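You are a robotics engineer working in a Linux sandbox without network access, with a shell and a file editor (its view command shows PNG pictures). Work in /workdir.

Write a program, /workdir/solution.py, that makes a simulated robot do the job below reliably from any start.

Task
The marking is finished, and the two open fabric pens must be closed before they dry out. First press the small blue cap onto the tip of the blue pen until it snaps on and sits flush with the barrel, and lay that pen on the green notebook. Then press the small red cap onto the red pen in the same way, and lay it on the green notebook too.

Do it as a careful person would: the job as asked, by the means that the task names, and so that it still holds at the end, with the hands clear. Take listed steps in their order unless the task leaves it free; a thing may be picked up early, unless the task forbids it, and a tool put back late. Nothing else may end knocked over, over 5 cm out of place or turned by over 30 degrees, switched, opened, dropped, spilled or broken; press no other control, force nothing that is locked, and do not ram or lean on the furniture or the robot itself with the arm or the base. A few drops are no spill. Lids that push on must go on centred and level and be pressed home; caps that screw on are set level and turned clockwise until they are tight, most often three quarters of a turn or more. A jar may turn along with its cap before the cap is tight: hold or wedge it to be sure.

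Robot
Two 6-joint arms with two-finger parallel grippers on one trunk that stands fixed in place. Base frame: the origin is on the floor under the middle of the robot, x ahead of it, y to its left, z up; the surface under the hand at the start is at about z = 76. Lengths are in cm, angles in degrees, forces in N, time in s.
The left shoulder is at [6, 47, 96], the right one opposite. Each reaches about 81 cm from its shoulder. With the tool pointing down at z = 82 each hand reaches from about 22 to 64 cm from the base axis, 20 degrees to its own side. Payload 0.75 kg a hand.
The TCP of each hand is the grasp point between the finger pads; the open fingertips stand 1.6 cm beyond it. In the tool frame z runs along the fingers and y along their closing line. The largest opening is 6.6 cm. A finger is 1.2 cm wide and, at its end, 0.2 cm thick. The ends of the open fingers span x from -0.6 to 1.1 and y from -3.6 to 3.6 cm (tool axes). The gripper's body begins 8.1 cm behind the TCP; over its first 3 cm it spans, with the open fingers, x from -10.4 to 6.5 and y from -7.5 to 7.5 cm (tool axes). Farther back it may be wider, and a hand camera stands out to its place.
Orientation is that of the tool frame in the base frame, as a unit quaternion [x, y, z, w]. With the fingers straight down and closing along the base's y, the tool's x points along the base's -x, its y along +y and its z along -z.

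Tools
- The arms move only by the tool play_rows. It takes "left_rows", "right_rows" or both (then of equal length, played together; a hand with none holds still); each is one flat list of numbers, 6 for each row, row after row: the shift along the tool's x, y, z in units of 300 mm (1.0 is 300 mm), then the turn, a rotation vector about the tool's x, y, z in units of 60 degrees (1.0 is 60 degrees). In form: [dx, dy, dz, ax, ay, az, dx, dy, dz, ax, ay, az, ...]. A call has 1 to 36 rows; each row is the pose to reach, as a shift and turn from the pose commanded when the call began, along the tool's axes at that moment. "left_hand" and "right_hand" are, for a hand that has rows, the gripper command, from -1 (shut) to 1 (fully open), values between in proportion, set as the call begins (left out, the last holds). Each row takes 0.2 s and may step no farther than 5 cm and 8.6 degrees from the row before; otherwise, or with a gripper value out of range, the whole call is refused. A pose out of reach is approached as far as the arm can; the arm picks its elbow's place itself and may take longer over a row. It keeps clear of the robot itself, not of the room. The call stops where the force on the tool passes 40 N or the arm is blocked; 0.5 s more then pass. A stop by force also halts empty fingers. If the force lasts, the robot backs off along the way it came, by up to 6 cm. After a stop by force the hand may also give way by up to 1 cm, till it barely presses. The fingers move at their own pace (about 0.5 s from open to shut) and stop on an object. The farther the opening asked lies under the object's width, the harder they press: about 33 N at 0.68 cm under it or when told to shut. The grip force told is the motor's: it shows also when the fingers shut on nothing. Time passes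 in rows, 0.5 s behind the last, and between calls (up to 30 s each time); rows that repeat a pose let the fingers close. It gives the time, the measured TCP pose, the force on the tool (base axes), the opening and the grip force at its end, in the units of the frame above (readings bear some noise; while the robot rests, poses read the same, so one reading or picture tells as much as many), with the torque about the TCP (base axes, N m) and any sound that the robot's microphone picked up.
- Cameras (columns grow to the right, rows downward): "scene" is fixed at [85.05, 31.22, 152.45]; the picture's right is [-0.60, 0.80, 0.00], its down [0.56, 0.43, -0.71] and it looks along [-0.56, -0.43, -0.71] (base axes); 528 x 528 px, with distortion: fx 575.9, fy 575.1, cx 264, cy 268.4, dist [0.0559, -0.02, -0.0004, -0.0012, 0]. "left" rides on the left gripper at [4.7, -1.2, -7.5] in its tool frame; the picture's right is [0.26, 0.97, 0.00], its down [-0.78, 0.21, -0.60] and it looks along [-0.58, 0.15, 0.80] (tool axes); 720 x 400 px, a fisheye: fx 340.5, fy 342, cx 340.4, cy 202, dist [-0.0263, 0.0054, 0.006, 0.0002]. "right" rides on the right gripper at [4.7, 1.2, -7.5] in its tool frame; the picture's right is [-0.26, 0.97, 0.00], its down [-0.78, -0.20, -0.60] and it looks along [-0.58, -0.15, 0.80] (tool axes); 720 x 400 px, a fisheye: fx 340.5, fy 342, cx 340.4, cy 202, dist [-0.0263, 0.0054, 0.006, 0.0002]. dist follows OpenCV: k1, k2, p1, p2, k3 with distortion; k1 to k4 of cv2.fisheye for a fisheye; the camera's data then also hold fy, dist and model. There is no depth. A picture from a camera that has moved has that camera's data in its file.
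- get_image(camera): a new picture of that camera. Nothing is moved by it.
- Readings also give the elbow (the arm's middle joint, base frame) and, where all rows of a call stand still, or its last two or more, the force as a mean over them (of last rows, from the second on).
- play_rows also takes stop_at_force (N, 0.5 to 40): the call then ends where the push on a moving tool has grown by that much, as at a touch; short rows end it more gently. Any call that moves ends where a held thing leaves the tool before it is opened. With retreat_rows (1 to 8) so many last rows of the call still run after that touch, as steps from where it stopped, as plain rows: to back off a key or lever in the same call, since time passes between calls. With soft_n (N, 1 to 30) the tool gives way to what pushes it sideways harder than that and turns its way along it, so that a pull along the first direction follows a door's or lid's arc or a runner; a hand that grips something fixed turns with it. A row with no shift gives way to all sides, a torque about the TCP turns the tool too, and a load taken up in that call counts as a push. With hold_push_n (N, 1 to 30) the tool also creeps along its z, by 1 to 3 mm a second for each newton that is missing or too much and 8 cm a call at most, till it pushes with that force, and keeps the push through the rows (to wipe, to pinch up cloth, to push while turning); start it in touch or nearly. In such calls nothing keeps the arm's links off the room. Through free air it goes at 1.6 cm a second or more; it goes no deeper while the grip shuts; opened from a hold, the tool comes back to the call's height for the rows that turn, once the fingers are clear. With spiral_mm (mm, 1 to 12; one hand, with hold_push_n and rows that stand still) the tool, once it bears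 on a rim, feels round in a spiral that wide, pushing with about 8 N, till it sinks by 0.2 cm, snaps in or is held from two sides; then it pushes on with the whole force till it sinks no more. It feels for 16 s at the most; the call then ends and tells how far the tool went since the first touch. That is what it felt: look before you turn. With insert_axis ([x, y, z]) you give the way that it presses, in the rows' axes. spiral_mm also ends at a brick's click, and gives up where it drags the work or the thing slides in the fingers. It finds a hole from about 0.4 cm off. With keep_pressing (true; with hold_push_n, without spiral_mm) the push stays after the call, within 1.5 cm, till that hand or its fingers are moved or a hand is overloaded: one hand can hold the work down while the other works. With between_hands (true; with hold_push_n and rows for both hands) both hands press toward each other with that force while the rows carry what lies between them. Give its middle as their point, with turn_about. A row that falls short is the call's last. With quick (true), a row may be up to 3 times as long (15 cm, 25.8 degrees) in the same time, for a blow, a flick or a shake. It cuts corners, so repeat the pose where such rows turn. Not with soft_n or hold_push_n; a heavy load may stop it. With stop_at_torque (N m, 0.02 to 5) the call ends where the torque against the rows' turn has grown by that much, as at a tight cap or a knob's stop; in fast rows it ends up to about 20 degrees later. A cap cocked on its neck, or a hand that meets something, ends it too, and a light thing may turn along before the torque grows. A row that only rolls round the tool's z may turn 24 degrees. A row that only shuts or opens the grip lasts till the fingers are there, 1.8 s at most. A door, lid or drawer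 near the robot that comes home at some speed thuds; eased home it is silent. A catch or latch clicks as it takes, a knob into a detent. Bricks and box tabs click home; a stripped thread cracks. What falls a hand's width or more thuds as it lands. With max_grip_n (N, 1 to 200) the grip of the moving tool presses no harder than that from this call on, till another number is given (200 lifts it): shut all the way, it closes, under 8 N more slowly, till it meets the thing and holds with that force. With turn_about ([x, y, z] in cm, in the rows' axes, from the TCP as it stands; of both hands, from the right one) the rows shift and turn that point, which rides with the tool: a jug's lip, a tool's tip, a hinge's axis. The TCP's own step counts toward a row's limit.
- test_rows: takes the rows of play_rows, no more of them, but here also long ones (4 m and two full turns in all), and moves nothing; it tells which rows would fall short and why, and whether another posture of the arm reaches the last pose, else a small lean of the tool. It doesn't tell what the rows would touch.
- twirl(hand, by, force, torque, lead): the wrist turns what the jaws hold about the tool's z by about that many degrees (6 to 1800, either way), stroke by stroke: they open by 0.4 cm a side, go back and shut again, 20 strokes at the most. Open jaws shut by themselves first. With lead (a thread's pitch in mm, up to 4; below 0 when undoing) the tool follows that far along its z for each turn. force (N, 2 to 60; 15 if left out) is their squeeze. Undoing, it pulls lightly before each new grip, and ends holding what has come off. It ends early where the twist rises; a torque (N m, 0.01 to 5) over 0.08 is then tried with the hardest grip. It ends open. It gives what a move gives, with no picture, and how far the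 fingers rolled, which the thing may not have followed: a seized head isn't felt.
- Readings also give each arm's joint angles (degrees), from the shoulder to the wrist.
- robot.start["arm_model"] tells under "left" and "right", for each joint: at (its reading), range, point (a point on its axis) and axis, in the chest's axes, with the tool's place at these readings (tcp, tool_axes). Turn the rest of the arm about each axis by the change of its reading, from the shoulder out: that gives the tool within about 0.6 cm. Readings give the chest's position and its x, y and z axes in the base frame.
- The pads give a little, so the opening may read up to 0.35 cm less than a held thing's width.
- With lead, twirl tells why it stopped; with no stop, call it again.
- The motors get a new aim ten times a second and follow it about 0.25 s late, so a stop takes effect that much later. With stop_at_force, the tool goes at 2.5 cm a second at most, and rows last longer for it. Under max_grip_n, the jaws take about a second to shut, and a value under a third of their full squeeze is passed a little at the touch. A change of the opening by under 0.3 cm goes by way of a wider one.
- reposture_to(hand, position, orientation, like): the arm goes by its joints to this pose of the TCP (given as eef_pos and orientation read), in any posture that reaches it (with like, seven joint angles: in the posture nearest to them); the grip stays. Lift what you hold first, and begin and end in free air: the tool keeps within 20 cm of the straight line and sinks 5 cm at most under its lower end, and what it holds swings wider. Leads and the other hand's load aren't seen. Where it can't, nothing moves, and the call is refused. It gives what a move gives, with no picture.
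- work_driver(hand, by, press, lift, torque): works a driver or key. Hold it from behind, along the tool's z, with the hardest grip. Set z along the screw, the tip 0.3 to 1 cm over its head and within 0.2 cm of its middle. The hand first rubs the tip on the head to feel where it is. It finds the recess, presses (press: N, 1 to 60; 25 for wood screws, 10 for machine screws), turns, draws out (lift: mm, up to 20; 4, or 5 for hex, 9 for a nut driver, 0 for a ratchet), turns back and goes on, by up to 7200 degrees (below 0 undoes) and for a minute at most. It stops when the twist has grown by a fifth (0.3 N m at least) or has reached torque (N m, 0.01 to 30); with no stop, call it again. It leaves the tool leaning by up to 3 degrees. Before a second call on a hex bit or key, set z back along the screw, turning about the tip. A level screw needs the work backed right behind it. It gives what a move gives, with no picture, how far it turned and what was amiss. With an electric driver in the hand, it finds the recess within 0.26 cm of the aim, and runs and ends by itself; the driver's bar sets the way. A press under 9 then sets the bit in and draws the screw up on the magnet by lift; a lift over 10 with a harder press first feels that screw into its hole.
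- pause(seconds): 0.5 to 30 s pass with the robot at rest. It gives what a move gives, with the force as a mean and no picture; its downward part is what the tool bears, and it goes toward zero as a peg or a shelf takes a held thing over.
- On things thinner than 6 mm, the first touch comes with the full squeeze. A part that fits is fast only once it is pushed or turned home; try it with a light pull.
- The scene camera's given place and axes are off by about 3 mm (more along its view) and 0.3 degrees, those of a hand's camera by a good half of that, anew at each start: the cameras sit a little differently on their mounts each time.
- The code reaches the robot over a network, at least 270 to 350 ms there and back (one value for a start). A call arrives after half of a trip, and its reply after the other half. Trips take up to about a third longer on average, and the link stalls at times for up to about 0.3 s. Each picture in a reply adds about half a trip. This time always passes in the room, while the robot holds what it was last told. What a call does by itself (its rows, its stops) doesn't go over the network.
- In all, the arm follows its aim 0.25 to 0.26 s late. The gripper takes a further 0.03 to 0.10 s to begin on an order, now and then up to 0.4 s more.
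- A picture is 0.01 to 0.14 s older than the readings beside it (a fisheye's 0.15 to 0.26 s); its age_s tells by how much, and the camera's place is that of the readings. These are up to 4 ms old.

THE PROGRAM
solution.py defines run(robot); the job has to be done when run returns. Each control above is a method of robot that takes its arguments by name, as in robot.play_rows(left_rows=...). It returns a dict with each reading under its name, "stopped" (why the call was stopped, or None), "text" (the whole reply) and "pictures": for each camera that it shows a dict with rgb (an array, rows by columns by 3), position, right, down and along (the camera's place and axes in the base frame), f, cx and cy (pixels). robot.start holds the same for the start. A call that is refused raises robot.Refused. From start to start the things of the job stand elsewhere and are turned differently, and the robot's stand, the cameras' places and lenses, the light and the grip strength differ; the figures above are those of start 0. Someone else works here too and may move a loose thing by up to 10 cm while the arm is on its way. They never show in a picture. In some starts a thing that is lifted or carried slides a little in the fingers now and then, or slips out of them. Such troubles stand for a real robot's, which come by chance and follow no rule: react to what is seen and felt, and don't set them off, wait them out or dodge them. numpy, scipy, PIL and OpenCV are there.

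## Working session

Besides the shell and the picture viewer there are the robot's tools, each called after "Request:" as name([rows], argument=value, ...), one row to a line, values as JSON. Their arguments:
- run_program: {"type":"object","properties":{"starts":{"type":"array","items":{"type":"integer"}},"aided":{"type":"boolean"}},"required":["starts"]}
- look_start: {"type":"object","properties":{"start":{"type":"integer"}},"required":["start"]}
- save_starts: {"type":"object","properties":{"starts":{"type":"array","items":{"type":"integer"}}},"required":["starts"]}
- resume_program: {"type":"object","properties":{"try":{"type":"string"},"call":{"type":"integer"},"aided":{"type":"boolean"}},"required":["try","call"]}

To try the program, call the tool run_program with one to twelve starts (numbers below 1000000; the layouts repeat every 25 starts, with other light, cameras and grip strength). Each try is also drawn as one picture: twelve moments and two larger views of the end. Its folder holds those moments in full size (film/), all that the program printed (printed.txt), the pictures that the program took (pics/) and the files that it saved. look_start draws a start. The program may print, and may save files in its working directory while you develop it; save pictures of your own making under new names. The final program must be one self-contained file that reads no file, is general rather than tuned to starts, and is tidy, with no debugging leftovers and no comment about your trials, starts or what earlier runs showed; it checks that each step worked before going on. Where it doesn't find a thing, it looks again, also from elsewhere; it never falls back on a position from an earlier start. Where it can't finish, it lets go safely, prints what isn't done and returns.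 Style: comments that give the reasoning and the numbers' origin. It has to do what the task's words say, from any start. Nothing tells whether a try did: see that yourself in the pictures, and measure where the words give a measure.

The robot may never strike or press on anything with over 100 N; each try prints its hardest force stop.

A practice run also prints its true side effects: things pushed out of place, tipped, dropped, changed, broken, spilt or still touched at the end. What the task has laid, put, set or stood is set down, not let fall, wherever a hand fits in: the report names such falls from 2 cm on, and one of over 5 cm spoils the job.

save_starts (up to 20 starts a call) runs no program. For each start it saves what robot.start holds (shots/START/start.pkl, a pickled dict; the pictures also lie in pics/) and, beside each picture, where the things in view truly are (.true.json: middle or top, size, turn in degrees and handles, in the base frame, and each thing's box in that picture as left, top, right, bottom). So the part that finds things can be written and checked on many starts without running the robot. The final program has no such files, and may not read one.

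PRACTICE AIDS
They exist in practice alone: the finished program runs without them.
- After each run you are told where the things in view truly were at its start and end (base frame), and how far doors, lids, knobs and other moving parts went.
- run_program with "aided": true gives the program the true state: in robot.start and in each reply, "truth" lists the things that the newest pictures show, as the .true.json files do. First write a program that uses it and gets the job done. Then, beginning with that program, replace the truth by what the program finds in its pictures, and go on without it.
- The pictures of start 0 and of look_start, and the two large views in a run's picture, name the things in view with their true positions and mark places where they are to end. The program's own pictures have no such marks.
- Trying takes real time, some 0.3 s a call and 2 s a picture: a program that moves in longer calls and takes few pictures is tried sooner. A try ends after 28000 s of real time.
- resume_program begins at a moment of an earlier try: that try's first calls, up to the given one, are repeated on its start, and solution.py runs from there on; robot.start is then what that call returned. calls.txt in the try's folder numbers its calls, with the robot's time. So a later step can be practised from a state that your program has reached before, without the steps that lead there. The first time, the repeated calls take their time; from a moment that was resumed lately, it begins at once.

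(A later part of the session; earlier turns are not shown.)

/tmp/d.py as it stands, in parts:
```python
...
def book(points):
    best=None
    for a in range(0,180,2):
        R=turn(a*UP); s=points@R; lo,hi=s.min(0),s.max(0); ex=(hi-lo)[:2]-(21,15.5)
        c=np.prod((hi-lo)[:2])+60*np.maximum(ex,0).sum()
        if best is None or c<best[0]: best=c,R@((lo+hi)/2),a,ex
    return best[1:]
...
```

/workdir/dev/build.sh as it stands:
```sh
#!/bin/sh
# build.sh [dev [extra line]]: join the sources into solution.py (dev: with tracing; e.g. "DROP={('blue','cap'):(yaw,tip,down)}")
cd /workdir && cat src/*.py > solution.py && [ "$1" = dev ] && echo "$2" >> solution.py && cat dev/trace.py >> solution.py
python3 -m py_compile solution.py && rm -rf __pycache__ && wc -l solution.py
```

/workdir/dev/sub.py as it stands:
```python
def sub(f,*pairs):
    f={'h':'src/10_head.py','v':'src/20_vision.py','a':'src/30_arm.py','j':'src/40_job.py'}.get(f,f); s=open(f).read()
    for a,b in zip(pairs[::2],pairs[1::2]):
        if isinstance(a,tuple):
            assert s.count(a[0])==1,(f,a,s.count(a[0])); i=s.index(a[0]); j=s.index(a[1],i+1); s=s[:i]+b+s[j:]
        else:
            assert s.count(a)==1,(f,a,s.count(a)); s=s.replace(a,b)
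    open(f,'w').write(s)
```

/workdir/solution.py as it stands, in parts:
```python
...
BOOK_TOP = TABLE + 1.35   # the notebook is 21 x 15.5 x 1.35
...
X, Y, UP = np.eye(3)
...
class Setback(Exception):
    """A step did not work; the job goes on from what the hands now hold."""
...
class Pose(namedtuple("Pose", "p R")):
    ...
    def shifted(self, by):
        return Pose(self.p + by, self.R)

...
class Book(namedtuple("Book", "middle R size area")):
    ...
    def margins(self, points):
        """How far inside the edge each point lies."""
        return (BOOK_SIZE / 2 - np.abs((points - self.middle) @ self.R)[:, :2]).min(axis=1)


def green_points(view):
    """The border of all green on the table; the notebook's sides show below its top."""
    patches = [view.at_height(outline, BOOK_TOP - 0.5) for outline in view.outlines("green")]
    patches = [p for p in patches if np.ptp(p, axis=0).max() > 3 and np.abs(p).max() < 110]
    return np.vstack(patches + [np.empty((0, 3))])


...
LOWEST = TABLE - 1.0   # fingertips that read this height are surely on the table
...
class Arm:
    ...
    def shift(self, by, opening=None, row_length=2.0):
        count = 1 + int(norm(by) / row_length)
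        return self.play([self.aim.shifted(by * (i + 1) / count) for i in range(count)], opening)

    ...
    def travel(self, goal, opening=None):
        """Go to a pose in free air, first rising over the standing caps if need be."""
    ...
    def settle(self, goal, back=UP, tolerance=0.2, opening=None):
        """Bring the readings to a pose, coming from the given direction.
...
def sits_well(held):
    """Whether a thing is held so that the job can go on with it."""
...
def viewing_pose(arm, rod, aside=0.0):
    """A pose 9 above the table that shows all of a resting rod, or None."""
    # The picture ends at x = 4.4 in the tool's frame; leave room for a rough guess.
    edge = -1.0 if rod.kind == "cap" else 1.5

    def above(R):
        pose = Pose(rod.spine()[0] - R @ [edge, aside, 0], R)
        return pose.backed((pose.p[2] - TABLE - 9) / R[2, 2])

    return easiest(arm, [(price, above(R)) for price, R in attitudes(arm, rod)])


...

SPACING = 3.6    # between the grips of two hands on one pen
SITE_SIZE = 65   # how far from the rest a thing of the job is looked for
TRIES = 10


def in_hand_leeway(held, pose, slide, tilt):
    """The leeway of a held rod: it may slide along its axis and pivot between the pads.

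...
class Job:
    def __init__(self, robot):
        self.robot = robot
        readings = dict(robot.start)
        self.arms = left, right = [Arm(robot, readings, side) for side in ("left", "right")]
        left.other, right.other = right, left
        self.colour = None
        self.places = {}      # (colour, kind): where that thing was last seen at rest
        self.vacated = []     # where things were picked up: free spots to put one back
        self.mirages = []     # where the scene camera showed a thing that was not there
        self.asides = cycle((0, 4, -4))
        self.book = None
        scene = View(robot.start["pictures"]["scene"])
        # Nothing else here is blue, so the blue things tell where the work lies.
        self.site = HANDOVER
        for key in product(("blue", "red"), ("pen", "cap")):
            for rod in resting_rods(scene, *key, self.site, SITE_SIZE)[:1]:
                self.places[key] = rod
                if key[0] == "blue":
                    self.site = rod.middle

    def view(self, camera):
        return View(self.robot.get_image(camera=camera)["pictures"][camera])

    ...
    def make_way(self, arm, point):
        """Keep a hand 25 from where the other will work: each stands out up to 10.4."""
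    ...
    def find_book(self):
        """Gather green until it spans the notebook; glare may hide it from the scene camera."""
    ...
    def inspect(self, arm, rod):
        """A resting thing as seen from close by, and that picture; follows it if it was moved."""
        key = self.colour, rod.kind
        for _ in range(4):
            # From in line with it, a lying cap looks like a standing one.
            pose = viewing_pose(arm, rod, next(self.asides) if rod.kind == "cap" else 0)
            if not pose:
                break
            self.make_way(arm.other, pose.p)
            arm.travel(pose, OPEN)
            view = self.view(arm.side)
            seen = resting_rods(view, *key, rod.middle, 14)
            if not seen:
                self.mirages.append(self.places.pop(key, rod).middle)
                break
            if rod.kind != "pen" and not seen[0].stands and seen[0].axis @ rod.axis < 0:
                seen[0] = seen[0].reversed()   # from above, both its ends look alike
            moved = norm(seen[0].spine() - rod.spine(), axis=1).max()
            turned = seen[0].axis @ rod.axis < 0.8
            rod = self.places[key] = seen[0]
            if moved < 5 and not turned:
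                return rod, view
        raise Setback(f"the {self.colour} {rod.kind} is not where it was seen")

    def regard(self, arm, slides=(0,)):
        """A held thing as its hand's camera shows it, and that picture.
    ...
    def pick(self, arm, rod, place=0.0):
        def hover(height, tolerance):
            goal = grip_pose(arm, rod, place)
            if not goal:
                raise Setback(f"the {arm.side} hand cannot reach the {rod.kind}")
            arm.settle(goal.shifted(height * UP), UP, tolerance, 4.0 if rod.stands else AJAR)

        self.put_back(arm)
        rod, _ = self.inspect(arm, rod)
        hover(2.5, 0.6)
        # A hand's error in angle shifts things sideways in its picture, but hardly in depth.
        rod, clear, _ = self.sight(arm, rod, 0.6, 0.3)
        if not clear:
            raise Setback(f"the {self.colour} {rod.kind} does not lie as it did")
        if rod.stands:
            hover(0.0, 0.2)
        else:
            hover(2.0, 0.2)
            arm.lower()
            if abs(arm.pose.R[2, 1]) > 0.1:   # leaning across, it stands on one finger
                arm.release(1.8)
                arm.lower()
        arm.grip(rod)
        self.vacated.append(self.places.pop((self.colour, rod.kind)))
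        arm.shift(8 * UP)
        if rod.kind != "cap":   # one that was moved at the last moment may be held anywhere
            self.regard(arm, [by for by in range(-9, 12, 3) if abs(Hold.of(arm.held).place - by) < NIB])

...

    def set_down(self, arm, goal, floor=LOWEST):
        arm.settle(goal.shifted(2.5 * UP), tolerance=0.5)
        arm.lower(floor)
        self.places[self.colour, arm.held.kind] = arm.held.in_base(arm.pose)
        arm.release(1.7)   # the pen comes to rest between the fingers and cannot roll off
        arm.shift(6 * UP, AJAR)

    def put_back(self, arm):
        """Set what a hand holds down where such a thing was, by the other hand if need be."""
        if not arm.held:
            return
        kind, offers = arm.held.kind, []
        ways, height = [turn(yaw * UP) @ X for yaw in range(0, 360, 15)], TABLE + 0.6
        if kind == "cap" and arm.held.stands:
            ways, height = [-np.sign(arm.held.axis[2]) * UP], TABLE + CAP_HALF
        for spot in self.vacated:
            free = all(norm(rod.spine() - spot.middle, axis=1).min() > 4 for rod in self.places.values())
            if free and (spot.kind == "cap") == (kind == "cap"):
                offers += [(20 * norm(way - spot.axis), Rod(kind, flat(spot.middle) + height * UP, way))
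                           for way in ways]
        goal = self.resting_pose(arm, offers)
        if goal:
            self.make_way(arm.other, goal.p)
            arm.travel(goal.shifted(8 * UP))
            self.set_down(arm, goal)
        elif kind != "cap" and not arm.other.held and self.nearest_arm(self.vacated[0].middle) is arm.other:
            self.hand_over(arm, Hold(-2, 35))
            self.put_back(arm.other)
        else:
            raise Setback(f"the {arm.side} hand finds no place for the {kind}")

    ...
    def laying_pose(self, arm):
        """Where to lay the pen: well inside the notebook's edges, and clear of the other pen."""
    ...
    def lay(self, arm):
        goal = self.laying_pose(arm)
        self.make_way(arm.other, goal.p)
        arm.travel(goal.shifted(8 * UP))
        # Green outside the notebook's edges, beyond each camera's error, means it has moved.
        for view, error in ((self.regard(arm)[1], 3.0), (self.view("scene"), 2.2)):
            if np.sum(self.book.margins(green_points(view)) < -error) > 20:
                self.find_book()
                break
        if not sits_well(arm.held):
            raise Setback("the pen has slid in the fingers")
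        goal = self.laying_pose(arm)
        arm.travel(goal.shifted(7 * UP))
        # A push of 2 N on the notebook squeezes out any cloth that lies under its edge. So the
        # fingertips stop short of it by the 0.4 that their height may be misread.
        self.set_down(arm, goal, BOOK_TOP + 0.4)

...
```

```bash
cd /workdir && cat > /tmp/e.py <<'EOF'
exec(open('dev/sub.py').read())
sub('j',('        # Green outside the notebook','        if not sits_well(arm.held):\n            raise Setback("the pen has slid in the fingers")\n        goal'),
'''        close_up, scene = self.regard(arm)[1], self.view("scene")
        # Green outside the notebook's edges, beyond each camera's error, means it has moved.
        if self.book.overhang(close_up) > 3.0 or self.book.overhang(scene) > 2.2:
            self.make_way(arm, goal.p)
            self.find_book()
''',
'''        goal = self.laying_pose(arm)
        arm.travel(goal.shifted(7 * UP))
''','''        self.bring_over(arm, self.laying_pose(arm))
        if self.book.overhang(self.view("scene")) > self.book.overhang(scene) + 2.2:
            raise Setback("the notebook has been moved")
''',
'self.set_down(arm, goal, BOOK_TOP + 0.4)','self.set_down(arm, BOOK_TOP + 0.4)',
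'''    def set_down(self, arm, goal, floor=LOWEST):
        arm.settle(goal.shifted(2.5 * UP), tolerance=0.5)
''','''    def bring_over(self, arm, goal):
        """Carry a thing to just above its resting pose, still clear of any pen that lies there."""
        self.make_way(arm.other, goal.p)
        arm.travel(goal.shifted(LIFT))
        arm.settle(goal.shifted(2.5 * UP), tolerance=0.5)

    def set_down(self, arm, floor=LOWEST):
''',
'''            self.make_way(arm.other, goal.p)
            arm.travel(goal.shifted(8 * UP))
            self.set_down(arm, goal)
''','''            self.bring_over(arm, goal)
            self.set_down(arm)
''',
'arm.travel(goal.shifted(8 * UP))','arm.travel(goal.shifted(LIFT))',
'arm.shift(8 * UP)','arm.shift(LIFT)',
'SPACING = 3.6 ','LIFT = 8 * UP    # clears the standing caps, even with 2 lost to the joints\' friction\nSPACING = 3.6 ',
'cycle((0, 4, -4))','cycle(ASIDES)',
'''            # From in line with it, a lying cap looks like a standing one.
''','',
'TRIES = 10','''TRIES = 10

# From in line with it, a lying cap looks like a standing one. So caps are viewed from
# these offsets in turn, which all keep it in the gap between the open fingers.
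ASIDES = (1.0, 3.5, -2.0)''')
sub('a','R @ [edge, aside, 0]','R @ ([edge, aside, 0] * arm.mirror)',
'''"""A pose 9 above the table that shows all of a resting rod, or None."""''','''"""A pose 9 above the table that shows all of a resting rod, or None.

    The rod lies aside of the tool's axis by so much, away from the camera's own offset.
    """''')
sub('v','''[:, :2]).min(axis=1)
''','''[:, :2]).min(axis=1)

    def overhang(self, view):
        """How far the green in a picture reaches over the edge, 20 stray pixels apart."""
        beyond = np.sort(-self.margins(green_points(view)))
        return beyond[:-20].max(initial=0)
''')
EOF
python3 /tmp/e.py; dev/build.sh; awk 'length>100{print FILENAME":"FNR": "length": "$0}' src/*.py; python3 -m pyflakes solution.py 2>&1 | head -3; python3 -m pycodestyle --version
```

```text
1337 solution.py
src/20_vision.py:76: 101:             # A pen's glow on the fingers has a fifth of its colour beside it, a twelfth farther off.
src/20_vision.py:84: 103:                     pale, near = bright & (excess > np.maximum(6, peak(excess, 3) / 2)), peak(mask, 15)
src/20_vision.py:149: 106:         weights = [np.where(self.coloured, 1.0, 0.15 + 0.35 * bright), np.where(self.coloured, 0.4, 0.25)]
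src/20_vision.py:295: 101:         return np.abs(self.size - BOOK_SIZE - 0.8).max() < 2 and self.area > 0.8 * np.prod(self.size)
src/30_arm.py:262: 111:     return [(abs(lean) + 3 * abs(roll) + 2 * abs(skew), R @ turn(skew * UP) @ turn(roll * X) @ turn(-lean * Y))
src/40_job.py:36: 103:         match = locate(evidence, guess.in_base(pose), in_hand_leeway(guess, pose, slide, tilt), probes)
src/40_job.py:69: 113:     evidence = [Evidence(view, colour, rods, 0.3 + 2 * doubt) for view, rods in zip(views, placed(np.zeros(15)))]
src/40_job.py:121: 107:                               + R[:, 0] * (22 * np.tan(np.radians(lean + 14)) - 4.7), R @ turn(-lean * Y)))
src/40_job.py:221: 101:         """A thing that a hand is to take, some cm from a guess; whether all of it shows; the eye."""
src/40_job.py:231: 102:         """Bring a hand to 3 before its grasp on the pen in the other; return the pen as it saw it."""
src/40_job.py:282: 104:             self.regard(arm, [by for by in range(-9, 12, 3) if abs(Hold.of(arm.held).place - by) < NIB])
src/40_job.py:285: 102:         """Pass a pen in the air, both hands level, as nearly into a hold as the giver leaves room."""
src/40_job.py:289: 108:         place = min(places, key=lambda p: abs(p - hold.place) if 0.7 - NIB < p < SHOULDER - 0.7 else np.inf)
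src/40_job.py:320: 107:             closing = arm.sideways(rod.middle) if rod.stands else np.cross(rod.axis, UP) * arm.held.axis[0]
src/40_job.py:321: 107:             poses.append((price + 3 * abs(roll), pose_for(arm.held, rod, turn(roll * rod.axis) @ closing)))
src/40_job.py:345: 105:             free = all(norm(rod.spine() - spot.middle, axis=1).min() > 4 for rod in self.places.values())
src/40_job.py:347: 104:                 offers += [(20 * norm(way - spot.axis), Rod(kind, flat(spot.middle) + height * UP, way))
src/40_job.py:353: 108:         elif kind != "cap" and not arm.other.held and self.nearest_arm(self.vacated[0].middle) is arm.other:
src/40_job.py:366: 101:             if own and sits_well(rod.in_tool(own)) or not grip_pose(arm.other, rod, meanwhile.place):
src/40_job.py:378: 101:                 self.hand_over(giver, Hold(1.3 - NIB, 0))   # by the tail, so the giver can move down
src/40_job.py:414: 102:                 if norm(across(way, pen.axis)) < 0.17 and norm(cap.axis - pen.axis) < np.radians(4.5):
src/40_job.py:458: 106:         capped, bare = (locate(evidence, pen, in_hand_leeway(arm.held, arm.pose, 0.3, 5)) for pen in pens)
src/40_job.py:514: 103:                 offers.append((15 * max(0, 3.5 - margin) + 15 * (4 - room) + 4 * abs(abs(y) - 2), rod))
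python3.13: No module named pyflakes
python3.13: No module named pycodestyle
```

```bash
cd /workdir && wc -l src/*.py && cat src/10_head.py src/20_vision.py
```

```text
  128 src/10_head.py
  312 src/20_vision.py
  292 src/30_arm.py
  605 src/40_job.py
 1337 total
"""Cap the blue and then the red fabric pen and lay each on the green notebook.

One hand takes the pen and holds it tip up; the other sets the cap on from above
and presses until the snap is heard, then takes the barrel and lays the pen down.

The hands truly lie millimetres and degrees from where they are read, but that
offset hardly changes over a short way. So every fine move aims at what the
hand's own camera has just measured, and the readings only steer the last bit.
Lengths are in cm and angles in degrees.
"""
from collections import namedtuple
from contextlib import suppress
from itertools import combinations, cycle, product

import cv2
import numpy as np
from numpy.linalg import norm
from scipy import ndimage
from scipy.linalg import block_diag
from scipy.spatial.transform import Rotation

TABLE = 76.0              # height of the work surface, from the robot's description
BOOK_TOP = TABLE + 1.35   # the notebook is 21 x 15.5 x 1.35
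BOOK_SIZE = np.array([21.0, 15.5])
X, Y, UP = np.eye(3)
# The fingers' tapered tips in the tool's frame, as the pictures show them. A barrel is to
# sit in line with their middle and a little over its radius behind them.
TIP_X, TIP_Z = (-0.1, 0.8), 1.6
PADS = np.array([np.mean(TIP_X), 0.0, TIP_Z - 0.7])

# Pens and caps are bodies of revolution, given as convex parts, each a list of
# (place along the axis, radius) as measured in close-ups. The axis runs from
# tail to tip, and in a cap from its mouth to its closed end.
NIB, SHOULDER, CAP_HALF, CAP_RADIUS = 6.75, 4.1, 1.7, 0.65
CAPPED_MIDDLE = (SHOULDER + 2 * CAP_HALF - NIB) / 2
BARREL = [(-NIB, 0.4), (-6.55, 0.55), (SHOULDER, 0.55)]
SHAPES = {
    "pen": [BARREL, [(3.0, 0.4), (5.5, 0.4), (6.25, 0.12)], [(5.5, 0.1), (NIB, 0.08)]],
    "cap": [[(-CAP_HALF, CAP_RADIUS), (CAP_HALF, CAP_RADIUS)]],
    "capped": [BARREL, [(SHOULDER, CAP_RADIUS), (SHOULDER + 2 * CAP_HALF, CAP_RADIUS)]],
}
MOUTH = [(-CAP_HALF, CAP_RADIUS)]


class Setback(Exception):
    """A step did not work; the job goes on from what the hands now hold."""


class Stop(Setback):
    """The robot itself has ended a move, as at a knock."""


class Shortfall(Setback):
    """An arm could not take a pose on its way."""


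# ---------------------------------------------------------------- geometry

def unit(v):
    return np.asarray(v, float) / norm(v)


def flat(v):
    """The horizontal part of a vector."""
    return np.array([v[0], v[1], 0.0])


def across(v, axis):
    """The part of v at right angles to a unit axis."""
    return v - axis * (v @ axis)


def turn(vector):
    return Rotation.from_rotvec(vector, degrees=True).as_matrix()


def turn_vector(matrix):
    return Rotation.from_matrix(matrix).as_rotvec(degrees=True)


def axes(first, second):
    """Right-handed axes (as columns): the first as given, the second as near as can be."""
    first = unit(first)
    second = unit(across(np.asarray(second, float), first))
    return np.column_stack([first, second, np.cross(first, second)])


class Pose(namedtuple("Pose", "p R")):
    """A tool's place and axes."""

    def shifted(self, by):
        return Pose(self.p + by, self.R)

    def turned(self, by, about):
        return Pose(about + by @ (self.p - about), by @ self.R)

    def backed(self, by):
        return self.shifted(-by * self.R[:, 2])


class Rod(namedtuple("Rod", "kind middle axis")):
    """A pen, a cap or a capped pen, in the base frame or in a tool's frame."""

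    def at(self, place):
        return self.middle + place * self.axis

    def in_tool(self, pose):
        return Rod(self.kind, pose.R.T @ (self.middle - pose.p), pose.R.T @ self.axis)

    def in_base(self, pose):
        return Rod(self.kind, pose.p + pose.R @ self.middle, pose.R @ self.axis)

    def changed(self, change):
        return Rod(self.kind, self.middle + change[:3], unit(self.axis + change[3:]))

    def reversed(self):
        return Rod(self.kind, self.at(2 * CAPPED_MIDDLE * (self.kind == "capped")), -self.axis)

    def spine(self):
        """Points along the axis from end to end."""
        parts = SHAPES[self.kind]
        return np.linspace(self.at(parts[0][0][0]), self.at(parts[-1][-1][0]), 15)

    @property
    def stands(self):
        return abs(self.axis[2]) > 0.65


# ------------------------------------------------------------------ seeing

# A pixel has a colour if that channel exceeds both others by a share of itself
# plus a floor for the grain, or by the ceiling (pale, glossy spots). Red needs
# the largest share because the room is warm in tone; glare bleaches the notebook.
COLOURS = {"red": (0, 0.28, 4, 55), "green": (1, 0.04, 9, 20), "blue": (2, 0.2, 4, 40)}

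# How well a rod explains a picture: the share of the colour near it that lies inside
# its silhouette, the share of the silhouette that has that colour, and the fit's cost.
Match = namedtuple("Match", "rod agrees filled cost")


def peak(image, size):
    return ndimage.maximum_filter(image, size)


def closed(mask, size):
    brush = cv2.getStructuringElement(cv2.MORPH_ELLIPSE, (size, size))
    return cv2.morphologyEx(mask.astype(np.uint8), cv2.MORPH_CLOSE, brush) > 0


def pure_red(rgb, excess):
    """Where red has as much blue in it as green, judged against the picture's greys.

    As a share of the red's excess, crimson cloth has 0.15 or more blue over, wood 0.45 under.
    """
    _, green, blue = np.moveaxis(rgb + 1, 2, 0)
    top = rgb.max(axis=2)
    grey = (np.ptp(rgb, axis=2) < 0.35 * top) & (top > 25) & (top < 230)
    cast = np.quantile(np.append((blue / green)[grey], 1), 0.8)   # most greys here are warm
    tint = blue / cast - green
    return ndimage.binary_opening((tint > -0.45 * excess) & (tint < 0.12 * excess))


class View:
    """A picture with its camera."""

    def __init__(self, picture):
        self.rgb = np.asarray(picture["rgb"])
        self.eye = np.array(picture["position"], float)
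        self.R = axes(picture["right"], picture["down"])
        self.f = picture["f"]
        self.K = np.array([[self.f, 0, picture["cx"]],
                           [0, picture.get("fy", self.f), picture["cy"]], [0, 0, 1.0]])
        self.dist = np.array(picture.get("dist", np.zeros(5)), float)
        self.lens = cv2.fisheye if picture.get("model") == "fisheye" else cv2
        self.masks = {}

    def project(self, points):
        local = (np.reshape(points, (-1, 3)) - self.eye) @ self.R
        none = np.zeros(3)
        return self.lens.projectPoints(local[:, None], none, none, self.K, self.dist)[0][:, 0]

    def rays(self, pixels):
        pixels = np.array(pixels, float).reshape(-1, 1, 2)
        plane = self.lens.undistortPoints(pixels, self.K, self.dist)[:, 0]
        rays = np.column_stack([plane, np.ones(len(plane))]) @ self.R.T
        return rays / norm(rays, axis=1, keepdims=True)

    def at_height(self, pixels, z):
        rays = self.rays(pixels)
        return self.eye + rays * ((z - self.eye[2]) / np.minimum(rays[:, 2:], -0.05))

    def mask(self, colour):
        if colour not in self.masks:
            channel, share, floor, ceiling = COLOURS[colour]
            rgb = cv2.GaussianBlur(self.rgb.astype(np.float32), (0, 0), 0.9)
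            excess = rgb[..., channel] - np.delete(rgb, channel, axis=2).max(axis=2)
            mask = excess > np.minimum(share * rgb[..., channel] + floor, ceiling)
            if colour == "red":
                mask &= pure_red(rgb, excess)
            if colour == "green":   # the notebook is bright, its glow on the fingers dim
                mask &= rgb[..., channel] > 90
            # A blurred edge truly lies where the colour has fallen to about half.
            mask &= excess > 0.5 * peak(excess, 5)
            # A pen's glow on the fingers has a fifth of its colour beside it, a twelfth farther off.
            mask &= excess > np.maximum(0.22 * peak(excess, 61), 0.1 * peak(excess, 241))
            mask = closed(mask, 5)
            if self.lens is cv2.fisheye and colour != "green":
                # Close by, a rod's width tells its depth, so all of it has to count: the blue
                # that pales toward the edges, and glints and lettering up to 21 pixels wide.
                bright = rgb.max(axis=2) > 70
                if colour == "blue":
                    pale, near = bright & (excess > np.maximum(6, peak(excess, 3) / 2)), peak(mask, 15)
                    bluish_wall = peak(ndimage.binary_opening(pale & ~near), 17)
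                    mask |= pale & near & ~bluish_wall
                mask |= bright & ndimage.binary_fill_holes(closed(mask, 21))
            self.masks[colour] = mask.astype(np.uint8)
        return self.masks[colour]

    def outlines(self, colour):
        """The border pixels of each patch of a colour."""
        found = cv2.findContours(self.mask(colour), cv2.RETR_EXTERNAL, cv2.CHAIN_APPROX_NONE)[0]
        return [outline[:, 0] for outline in found if cv2.contourArea(outline) >= 12]


SUPPORT_ANGLES = np.radians(np.linspace(-90, 90, 13))


def clearance(eye, rays, rod, parts=None):
    """By how many cm each ray misses the rod, or some parts of it (a hit: below 0).

    Seen along a ray, each ring of the rod is an ellipse and a convex part is their
    hull; the distance to a hull is the largest one over its supporting lines.
    """
    offset = eye - rod.middle
    cos = rays @ rod.axis
    sin = np.sqrt(np.maximum(1 - cos ** 2, 1e-6))
    beside = np.abs(rays @ np.cross(rod.axis, offset)) / sin
    along = (offset @ rod.axis - cos * (rays @ offset)) / sin
    c, s = np.cos(SUPPORT_ANGLES)[:, None], np.sin(SUPPORT_ANGLES)[:, None]
    ray_reach = c * beside + s * along
    ring_shift, ring_reach = s * sin, np.sqrt(c ** 2 + (s * cos) ** 2)

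    def to_part(part):
        reach = np.max([place * ring_shift + radius * ring_reach for place, radius in part], axis=0)
        return (ray_reach - reach).max(axis=0)

    return np.min([to_part(part) for part in parts or SHAPES[rod.kind]], axis=0)


class Evidence:
    """What the pixels within some reach of one or two guessed rods say about them."""

    # The cost of a square cm of colour left outside the silhouette, where being off the
    # guess by one sigma costs 1: clear edges then win, faint ones leave the guess alone.
    TRUST = 30

    def __init__(self, view, colour, guesses, reach):
        spines = np.vstack([rod.spine() for rod in guesses])
        pixel_size = np.zeros(view.rgb.shape[:2], np.float32)   # in cm, where a rod may be
        for centre, size in zip(view.project(spines), norm(spines - view.eye, axis=1) / view.f):
            centre = np.clip(centre, -2000, 2000).astype(int).tolist()
            cv2.circle(pixel_size, centre, int((reach + 0.8) / size), float(size), -1)
        pixel_size[0, 0] = size   # never none
        # An even scatter (the R2 pattern) of 6000 pixels stands for them all.
        row, column = np.nonzero(pixel_size)
        share = min(1.0, 6000 / len(row))
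        chosen = (0.7549 * row + 0.5698 * column) % 1 < share
        pixels = row[chosen], column[chosen]
        self.eye, self.rays = view.eye, view.rays(np.column_stack(pixels[::-1]))
        self.pixel = pixel_size[pixels]
        self.coloured = view.mask(colour)[pixels] > 0
        self.cover = (view.mask("green")[pixels] > 0) | (view.rgb[pixels][:, 1] > 225)
        bright = np.clip((view.rgb[pixels].max(axis=1) - 50.0) / 60, 0, 1)
        # Two layers: the silhouette, and a cap's mouth, which shows as a black disc. Other
        # colours say less than the rod's own (fingers, glints), and dark ones least (shadow).
        self.wanted = np.array([self.coloured, ~self.coloured & (bright == 0)], float)
        weights = [np.where(self.coloured, 1.0, 0.15 + 0.35 * bright), np.where(self.coloured, 0.4, 0.25)]
        self.weights = self.pixel * np.sqrt(np.array(weights) * self.TRUST / share)
        self.known = {}

    def misses(self, rod):
        """Each ray's clearance from a rod and from its mouth; a fit asks for many twice."""
        key = rod.kind, *rod.middle, *rod.axis
            self.known[key] = misses = np.full(self.wanted.shape, np.inf)
            misses[0] = clearance(self.eye, self.rays, rod)
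            if rod.kind == "cap" and (self.eye - rod.at(-CAP_HALF)) @ rod.axis < 0:
                misses[1] = clearance(self.eye, self.rays, rod, [MOUTH])

    def misfits(self, rods, blur):
        """Each pixel's weighted error, for silhouettes with an edge blurred by some cm."""
        # Masks come out half a pixel too wide, and the heavier weight inside would push
        # the edge out by about a third of the blur.
        misses = np.min([self.misses(rod) for rod in rods], axis=0) - self.pixel / 2
        inside = 0.5 - 0.5 * np.tanh(misses / np.maximum(blur, self.pixel) - 0.3)
        return (self.weights * (inside - self.wanted)).ravel()

    def judge(self, rod, cost=0.0, hidden_by=None):
        miss = self.misses(rod)[0]
        if hidden_by:
            miss = np.where(self.misses(hidden_by)[0] < 0.05, np.inf, miss)
        near, on, inside = (np.sum(self.coloured & (miss < by)) for by in (1, 0.05 + self.pixel, 0))
        return Match(rod, on / (1 + near), inside / (1 + np.sum(miss < 0)), cost)

    def on_cover(self, rod):
        """Whether all round the rod is the notebook's green, or its white lettering and glare."""
        ring = np.abs(self.misses(rod)[0] - 0.6) < 0.3
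        return np.sum(self.cover & ring) > 0.75 * np.sum(ring)


def leeway(rod, shift, tilt, normal=UP, shift_normal=None, tilt_normal=None):
    """How far a guess may be off (one sigma), with other figures along a normal if given.

    The six rows are the changes of the rod's middle and axis for five parameters.
    """
    along = np.outer(normal, normal)
    spread = np.zeros((6, 5))
    spread[:3, :3] = shift * (np.eye(3) - along) + (shift_normal or shift) * along
    sideways = axes(rod.axis, np.eye(3)[np.argmin(np.abs(rod.axis))])[:, 1:]
    tilts = tilt * (np.eye(3) - along) + (tilt_normal or tilt) * along
    spread[3:, 3:] = np.radians(tilts) @ sideways
    return spread


def fit(misfits, count, probes):
    """The parameters (each expected at 0, sigma 1) with the least misfit, and its cost.

    The first five are also started from the best two of so many random probes.
    """
    def cost(x, blur):
        return np.sum(misfits(x, blur) ** 2) + x @ x

    def refine(x, blurs):
        for blur in blurs:
            misfit = misfits(x, blur)
            slope = np.array([misfits(x + d, blur) - misfit for d in 0.005 * np.eye(count)]) / 0.005
            # Against a sharp mask, Gauss-Newton steps come out half as long again.
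            x = x - np.linalg.solve(1.6 * slope @ slope.T + np.eye(count), slope @ misfit + x)
        return x

    scatter = np.random.default_rng(0).normal(size=(probes, count)) * (np.arange(count) < 5)
    tries = [np.zeros(count)] + sorted(scatter, key=lambda x: cost(x, 0.3))[:2]
    best = min((refine(x, (0.3, 0.2, 0.15, 0.12, 0.1)) for x in tries), key=lambda x: cost(x, 0.1))
    best = refine(best, (0.1, 0.07, 0.07, 0.05, 0.05, 0.04, 0.04))
    return best, cost(best, 0.04)


def locate(evidence, guess, spread, probes=0):
    """Find a rod within the leeway of a guess."""
    best, cost = fit(lambda x, blur: evidence.misfits([guess.changed(spread @ x)], blur), 5, probes)
    return evidence.judge(guess.changed(spread @ best), cost)


def triangulated(rods, eyes):
    """One rod from two sightings: each gives the plane through its eye and the axis."""
    normals = [np.cross(rod.axis, rod.middle - eye) for rod, eye in zip(rods, eyes)]
    axis = unit(np.cross(*normals))
    axis *= np.sign(axis @ rods[0].axis)
    ray = rods[0].at(NIB) - eyes[0]
    nib = eyes[0] + ray * ((eyes[1] - eyes[0]) @ normals[1]) / (ray @ normals[1])
    return Rod(rods[0].kind, nib - NIB * axis, axis)


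def resting_match(view, colour, kind, outline, ground=TABLE):
    """The resting rod of a kind that best explains a patch; or None."""
    points = view.at_height(outline, ground + 0.55)
    way = np.linalg.svd(points - points.mean(axis=0), full_matrices=False)[2][0]
    spans = (points - points.mean(axis=0)) @ np.column_stack([way, np.cross(way, UP)])
    length, width = np.ptp(spans, axis=0)
    middle = points.mean(axis=0) + way * (spans[:, 0].max() - length / 2)
    # Seen from aside, a standing cap covers up to 9 of the table behind it.
    if not (0.6 < width < 3.5 and (1 < length < 9 if kind == "cap" else 10 < length < 23)):
        return None
    guesses = [Rod(kind, middle, way), Rod(kind, middle, -way)]
    evidence = Evidence(view, colour, guesses[:1], 1.5)
    if ground == TABLE and evidence.on_cover(guesses[0]):
        return resting_match(view, colour, kind, outline, BOOK_TOP)
    if kind == "cap":
        guesses.append(Rod(kind, view.at_height(outline.mean(axis=0), ground + CAP_HALF)[0], UP))
    # Height and level are known but for the camera's own error.
    matches = [locate(evidence, guess, leeway(guess, 1.0, 3 if guess.stands else 15, UP, 0.4, 3))
               for guess in guesses]
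    # From afar, a standing cap looks like one that lies pointing away; it is the likelier.
    return min(matches, key=lambda match: match.cost - 3 * match.rod.stands)


def resting_rods(view, colour, kind, near, reach):
    """The rods of a colour and kind that rest within reach of a point, the nearest first."""
    def among(outlines, filled):
        matches = [resting_match(view, colour, kind, outline) for outline in outlines]
        rods = [m.rod for m in matches if m and m.agrees > 0.85 and m.filled > filled]
        rods.sort(key=lambda rod: norm(rod.middle - near))
        return [rod for rod in rods if norm(rod.middle - near) < reach]

    # Glare may bleach a stretch of a pen, which then shows as two patches.
    patches = sorted(view.outlines(colour), key=len)
    pairs = [] if kind == "cap" else combinations(patches[-4:], 2)
    return among(patches, 0.6) or among(map(np.vstack, pairs), 0.45)


class Book(namedtuple("Book", "middle R size area")):
    """The rectangle round the area that has been seen of the notebook, its long side first."""

    @classmethod
    def around(cls, points):
        area = cv2.contourArea(cv2.convexHull(points[:, :2].astype(np.float32)))

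        def boxed(yaw):
            R = turn(yaw * UP)
            low, high = (points @ R).min(axis=0), (points @ R).max(axis=0)
            return cls(R @ (low + high) / 2, R, (high - low)[:2], area)

        def waste(book):
            # Three corners fit two equal boxes; the one along the diagonal is too long.
            return np.prod(book.size + 3 * np.maximum(book.size - BOOK_SIZE, 0))

        return min(map(boxed, range(0, 180, 2)), key=waste)

    @property
    def whole(self):
        """Whether all four corners have been seen; its sides make it look 0.8 larger."""
        return np.abs(self.size - BOOK_SIZE - 0.8).max() < 2 and self.area > 0.8 * np.prod(self.size)

    def margins(self, points):
        """How far inside the edge each point lies."""
        return (BOOK_SIZE / 2 - np.abs((points - self.middle) @ self.R)[:, :2]).min(axis=1)

    def overhang(self, view):
        """How far the green in a picture reaches over the edge, 20 stray pixels apart."""
        beyond = np.sort(-self.margins(green_points(view)))
        return beyond[:-20].max(initial=0)


def green_points(view):
    """The border of all green on the table; the notebook's sides show below its top."""
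    patches = [view.at_height(outline, BOOK_TOP - 0.5) for outline in view.outlines("green")]
    patches = [p for p in patches if np.ptp(p, axis=0).max() > 3 and np.abs(p).max() < 110]
    return np.vstack(patches + [np.empty((0, 3))])
```

```bash
cd /workdir && cat src/30_arm.py
```

```text
# ------------------------------------------------------------------ moving

OPEN, AJAR = 6.6, 3.0   # openings: to see between the fingers, and to go round a rod
HOME = np.array([30.0, 30.0, 98.0])   # on each arm's own side, clear of the work
LOWEST = TABLE - 1.0   # fingertips that read this height are surely on the table
STRAIGHT = np.column_stack([-UP, Y, X])   # the tool's axes on a level forearm, wrist at zero


class Arm:
    """One arm: where it is, where it was sent, and what it holds."""

    def __init__(self, robot, readings, side):
        self.robot, self.readings, self.side = robot, readings, side
        model = robot.start["arm_model"][side]
        joints = np.array([model["point"][i] for i in (1, 3, 5)] + [model["tcp"]], float)
        self.shoulder = joints[0] + robot.start["chest position"]
        self.upper, self.fore, self.hand = norm(np.diff(joints, axis=0), axis=1)
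        self.mirror = np.array([1, np.sign(self.shoulder[1]), 1])   # y toward its own side
        self.home = self.hanging(HOME * self.mirror)
        self.aim = self.pose      # the pose last commanded
        self.lead = -0.7 * UP     # how far a command must lie beyond its goal
        self.held = None          # the rod in the fingers, in the tool's frame
        self.other = None

    @property
    def pose(self):
        turned = Rotation.from_quat(self.readings[self.side + "_orientation"])
        return Pose(np.array(self.readings[self.side + "_eef_pos"], float), turned.as_matrix())

    @property
    def opening(self):
        return self.readings[self.side + "_grip_width"]

    @property
    def tip_height(self):
        """The height of the lowest corner of the fingertips, which are 0.2 thick."""
        (p, R), half = self.pose, self.opening / 2 + 0.2
        return p[2] + min(R[2] @ corner for corner in product(TIP_X, (-half, half), [TIP_Z]))

    def outward(self, point):
        return unit(flat(point - self.shoulder))

    def sideways(self, point):
        return np.cross(UP, self.outward(point))

    def hanging(self, point):
        """The pose at a point with the fingers down and the wrist's roll at zero."""
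        return Pose(point, axes(-self.outward(point), self.sideways(point)))

    def forearm(self, pose):
        """The forearm's axes, with the elbow up, and the distance from shoulder to wrist."""
        way = pose.backed(self.hand).p - self.shoulder
        stretch = norm(way)
        cos = (stretch ** 2 + self.fore ** 2 - self.upper ** 2) / (2 * stretch * self.fore)
        slope = np.arccos(min(cos, 1.0)) - np.arcsin(way[2] / stretch)
        return Rotation.from_euler("ZY", [np.arctan2(way[1], way[0]), slope]).as_matrix(), stretch

    def wrist(self, pose, twist=0.0):
        """The wrist's twist, bend and roll, in that of its two postures which is nearer a twist."""
        relative = self.forearm(pose)[0].T @ pose.R @ STRAIGHT.T
        angles = Rotation.from_matrix(relative).as_euler("XYX", degrees=True)
        flipped = angles * [1, -1, 1] - np.sign(angles) * [180, 0, 180]
        return min(angles, flipped, key=lambda posture: abs(posture[0] - twist))

    def strain(self, pose):
        """A price for a pose, on a par with degrees of lean; infinite if out of reach."""
        stretch = self.forearm(pose)[1]
        twist, bend, roll = self.wrist(pose)
        # The joints' ranges less a margin. A straight wrist cannot turn sideways, and near
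        # the full stretch of 60.6 the joints' friction reads as a force that stops the call.
        if not (20 < stretch < 57.8 and abs(twist) < 75 and abs(roll) < 168
                and -98 < bend < 120 and abs(bend) > 10):
            return np.inf
        return 4 * max(0, stretch - 54) ** 2 + max(0, 25 - abs(bend)) + max(0, abs(roll) - 155)

    def path(self, goal):
        """Rows along a straight line, with the wrist's joints turning evenly.

        Turning the tool itself evenly could flip the wrist where it passes straight.
        """
        start, twist = self.aim, -self.mirror[1] * self.readings[self.side + "_joint angles"][4]
        first, last = self.wrist(start, twist), self.wrist(goal)
        count = 1 + int(max(norm(goal.p - start.p) / 3.5, np.abs(last - first).max() / 7))
        while True:
            poses = [start]
            for share in np.arange(1, count) / count:
                angles = first + share * (last - first)
                bent = Rotation.from_euler("XYX", angles, degrees=True).as_matrix() @ STRAIGHT
                pose = Pose(start.p + share * (goal.p - start.p), poses[-1].R)
                for _ in range(20):   # the forearm's slope depends in turn on the tool's axes
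                    change = turn_vector(self.forearm(pose)[0] @ bent @ pose.R.T)
                    pose = Pose(pose.p, turn(0.7 * change) @ pose.R)
                poses.append(pose)
            poses.append(goal)
            largest = max(norm(turn_vector(a.R.T @ b.R)) for a, b in zip(poses, poses[1:]))
            if largest < 8:   # a row may turn by 8.6
                return poses[1:]
            if count > 100:
                raise Setback(f"the {self.side} arm has no smooth way there")
            count = 1 + int(count * largest / 7.5)

    def send(self, poses, opening):
        """Play poses as the rows of one call and see that it went well; return what was heard."""
        (p, R), goal = self.aim, poses[-1]
        rows = [(R.T @ (to.p - p) / 30, turn_vector(R.T @ to.R) / 60) for to in poses]
        order = {self.side + "_rows": np.ravel(rows).tolist()}
        if opening is not None:
            order[self.side + "_hand"] = 2 * opening / OPEN - 1
        try:
            reply = self.robot.play_rows(**order)
        except self.robot.Refused as refusal:
            raise Shortfall(f"the {self.side} arm refuses a move") from refusal
        self.readings.update(reply)
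        # After a stop or a shortfall, rows count from where the arm got to.
        short = "out of reach" in reply["text"]
        self.aim = self.pose if reply["stopped"] or short else goal
        if reply["stopped"]:
            self.other.aim = self.other.pose
        self.check_grip()
        if reply["stopped"]:
            raise Stop(f"the {self.side} arm was stopped on its way")
        if short and norm(goal.backed(10).p - self.pose.backed(10).p) > 2:
            raise Shortfall(f"the {self.side} arm cannot get there")
        return str(reply.get("heard", ""))

    def play(self, poses, opening=None):
        # With 20 rows, a call turns by less than half a turn.
        return "".join(self.send(poses[i:i + 20], opening) for i in range(0, len(poses), 20))

    def check_grip(self):
        # A barrel or cap reads about 1, empty fingers read 0.
        if self.held and self.opening < 0.4:
            self.held = None
            raise Setback(f"the {self.side} hand has lost what it held")

    def shift(self, by, opening=None, row_length=2.0):
        count = 1 + int(norm(by) / row_length)
        return self.play([self.aim.shifted(by * (i + 1) / count) for i in range(count)], opening)

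    def rise(self, height):
        with suppress(Shortfall):
            self.shift(max(0, height - self.aim.p[2]) * UP)

    def travel(self, goal, opening=None):
        """Go to a pose in free air, first rising over the standing caps if need be."""
        if self.pose.p[2] < TABLE + 7:
            self.rise(TABLE + 9)
        for _ in range(2):
            with suppress(Shortfall):   # it may balk where the wrist passes straight
                return self.play(self.path(goal) + [goal], opening)
        return self.play(self.path(goal) + [goal], opening)

    def settle(self, goal, back=UP, tolerance=0.2, opening=None):
        """Bring the readings to a pose, coming from the given direction.

        Friction leaves the tool off its command, but by much the same whenever it comes
        the same way. So each try makes the same detour and leads by the misses so far.
        """
        detour = 3 * back + 0.6 * self.sideways(goal.p) - 0.6 * self.outward(goal.p)
        for gain in (1.0, 0.7, 0.5, 0.5, 0.5):   # later misses are mostly chance
            aim = goal.shifted(self.lead)
            way_in = [aim.shifted(detour)] + [aim.shifted(by * back) for by in (3, 2, 1, 0.4, 0)]
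            self.play(self.path(way_in[0]) + way_in, opening)
            miss = goal.p - self.pose.p
            self.lead = np.clip(self.lead + gain * miss, -2, 2)
            if norm(miss - 0.5 * back * (miss @ back)) < tolerance:
                break

    def lower(self, floor=LOWEST):
        """Sink until the hand or its load rests on something, or the fingertips are at a floor.

        The force readings are mostly friction, so the touch shows as a height that no
        longer follows. At 7 N for each cm of command, two steps press with about 4 N.
        """
        self.shift(-0.8 * UP)   # takes up the joints' slack
        heights = [self.tip_height]
        with suppress(Stop):   # the touch of the hard fingertips can set off the force stop
            while heights[-1] > floor + 0.5:
                self.shift(-0.3 * UP, row_length=0.12)
                heights.append(self.tip_height)
                if len(heights) > 2 and heights[-3] - heights[-1] < 0.22:
                    self.shift(0.7 * UP)   # eases the push; friction keeps the hand where it is
                    return
            self.shift(min(0, floor - heights[-1]) * UP, row_length=0.12)

    def grip(self, rod):
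        """Shut the fingers on a rod that was seen between them."""
        self.play([self.aim] * 4, 0.0)
        if not 0.6 < self.opening < 1.6:
            self.release()
            raise Setback(f"the {self.side} hand missed the {rod.kind}")
        _, middle, axis = rod.in_tool(self.pose)
        self.held = Rod(rod.kind, across(middle, Y), unit(across(axis, Y)))   # the pads centre it

    def release(self, opening=AJAR):
        self.held = None
        with suppress(Stop):   # which would halt the fingers too
            return self.play([self.aim] * 3, opening)
        return self.play([self.aim] * 3, opening)


class Hold(namedtuple("Hold", "place lean")):
    """Where along a pen the pads are, and by how much its tip leans away from the hand."""

    @classmethod
    def of(cls, held):
        return cls((PADS - held.middle) @ held.axis, np.degrees(np.arcsin(held.axis[2])))


# The hold to aim for, and the least and the most that will do. For capping, the fingers
# must stay below the cap's rim; a pen that leans toward its hand makes the two grippers
# meet, and one that leans away or stands high hides the cap behind a finger. For laying,
# a lean of 20 gains 7 in reach, and the gripper's body has to clear the table.
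HOLDS = {
    "pen": (Hold(1.9, 0), Hold(0.8, -11), Hold(3.0, 11)),
    "capped": (Hold(-1.7, 20), Hold(-6.0, -32), Hold(4.0, 47)),
}


def sits_well(held):
    """Whether a thing is held so that the job can go on with it."""
    if held.kind == "cap":
        # It has to go mouth down with the hand above it or about level. In between, the
        # wrist would be straight; pointing up, the hand would meet the other.
        pitch = np.degrees(np.arctan2(held.axis[2], -held.axis[0]))
        return -100 < pitch < -45 or -14 < pitch < 28
    _, least, most = HOLDS[held.kind]
    return all(low < value < high for low, value, high in zip(least, Hold.of(held), most))


def pose_for(held, rod, closing):
    """The tool's pose that brings a held rod onto another, the fingers closing that way."""
    R = axes(rod.axis, closing) @ axes(held.axis, Y).T
    return Pose(rod.middle - R @ held.middle, R)


def easiest(arm, offers):
    """The best of some (price, pose) offers, or None if the arm reaches none."""
    best, least = None, np.inf
    for price, pose in sorted(offers, key=lambda offer: offer[0]):
        if price >= least:
            break
        price += arm.strain(pose)
        if price < least:
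            best, least = pose, price
    return best


def attitudes(arm, rod):
    """Ways to hold the tool over a resting rod, each with its price.

    Leaning gains reach. Along a lying rod it does no harm while the gripper's body
    (8.1 back; 6.5 and 10.4 out) clears the table; across it, one finger ends higher.
    The tip is to point away from the camera, so that a level hand holds it upward.
    """
    if rod.stands:
        # In line with the pads, which are 1 wide, a cap that is 0.5 off gets squeezed out.
        R = arm.hanging(rod.middle).R
        return [(2 * abs(lean - 20), R @ turn(-lean * Y)) for lean in range(0, 45, 5)]
    R = axes(-flat(rod.axis), np.cross(UP, rod.axis))
    return [(abs(lean) + 3 * abs(roll) + 2 * abs(skew), R @ turn(skew * UP) @ turn(roll * X) @ turn(-lean * Y))
            for lean, roll, skew in product(range(-30, 50, 5), range(-21, 22, 7), (-14, 0, 14))]


def grip_pose(arm, rod, place=0.0):
    """The pose to grip a resting rod, a pen as near as can be to a place along it; or None."""
    places = [place, -5, -3.5, -1.7, 1.7, 3]
    if rod.kind == "cap":   # so that its mouth, and the pen beyond it, will be in view
        places = [0.6 if rod.stands else -0.3]
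    offers = []
    for (price, R), at in product(attitudes(arm, rod), places):
        pose = Pose(rod.at(at) - R @ PADS, R)
        to_be_redone = rod.kind == "cap" and not sits_well(rod.in_tool(pose))
        offers.append((price + 20 * abs(at - place) + 50 * to_be_redone, pose))
    return easiest(arm, offers)


def viewing_pose(arm, rod, aside=0.0):
    """A pose 9 above the table that shows all of a resting rod, or None.

    The rod lies aside of the tool's axis by so much, away from the camera's own offset.
    """
    # The picture ends at x = 4.4 in the tool's frame; leave room for a rough guess.
    edge = -1.0 if rod.kind == "cap" else 1.5

    def above(R):
        pose = Pose(rod.spine()[0] - R @ ([edge, aside, 0] * arm.mirror), R)
        return pose.backed((pose.p[2] - TABLE - 9) / R[2, 2])

    return easiest(arm, [(price, above(R)) for price, R in attitudes(arm, rod)])
```

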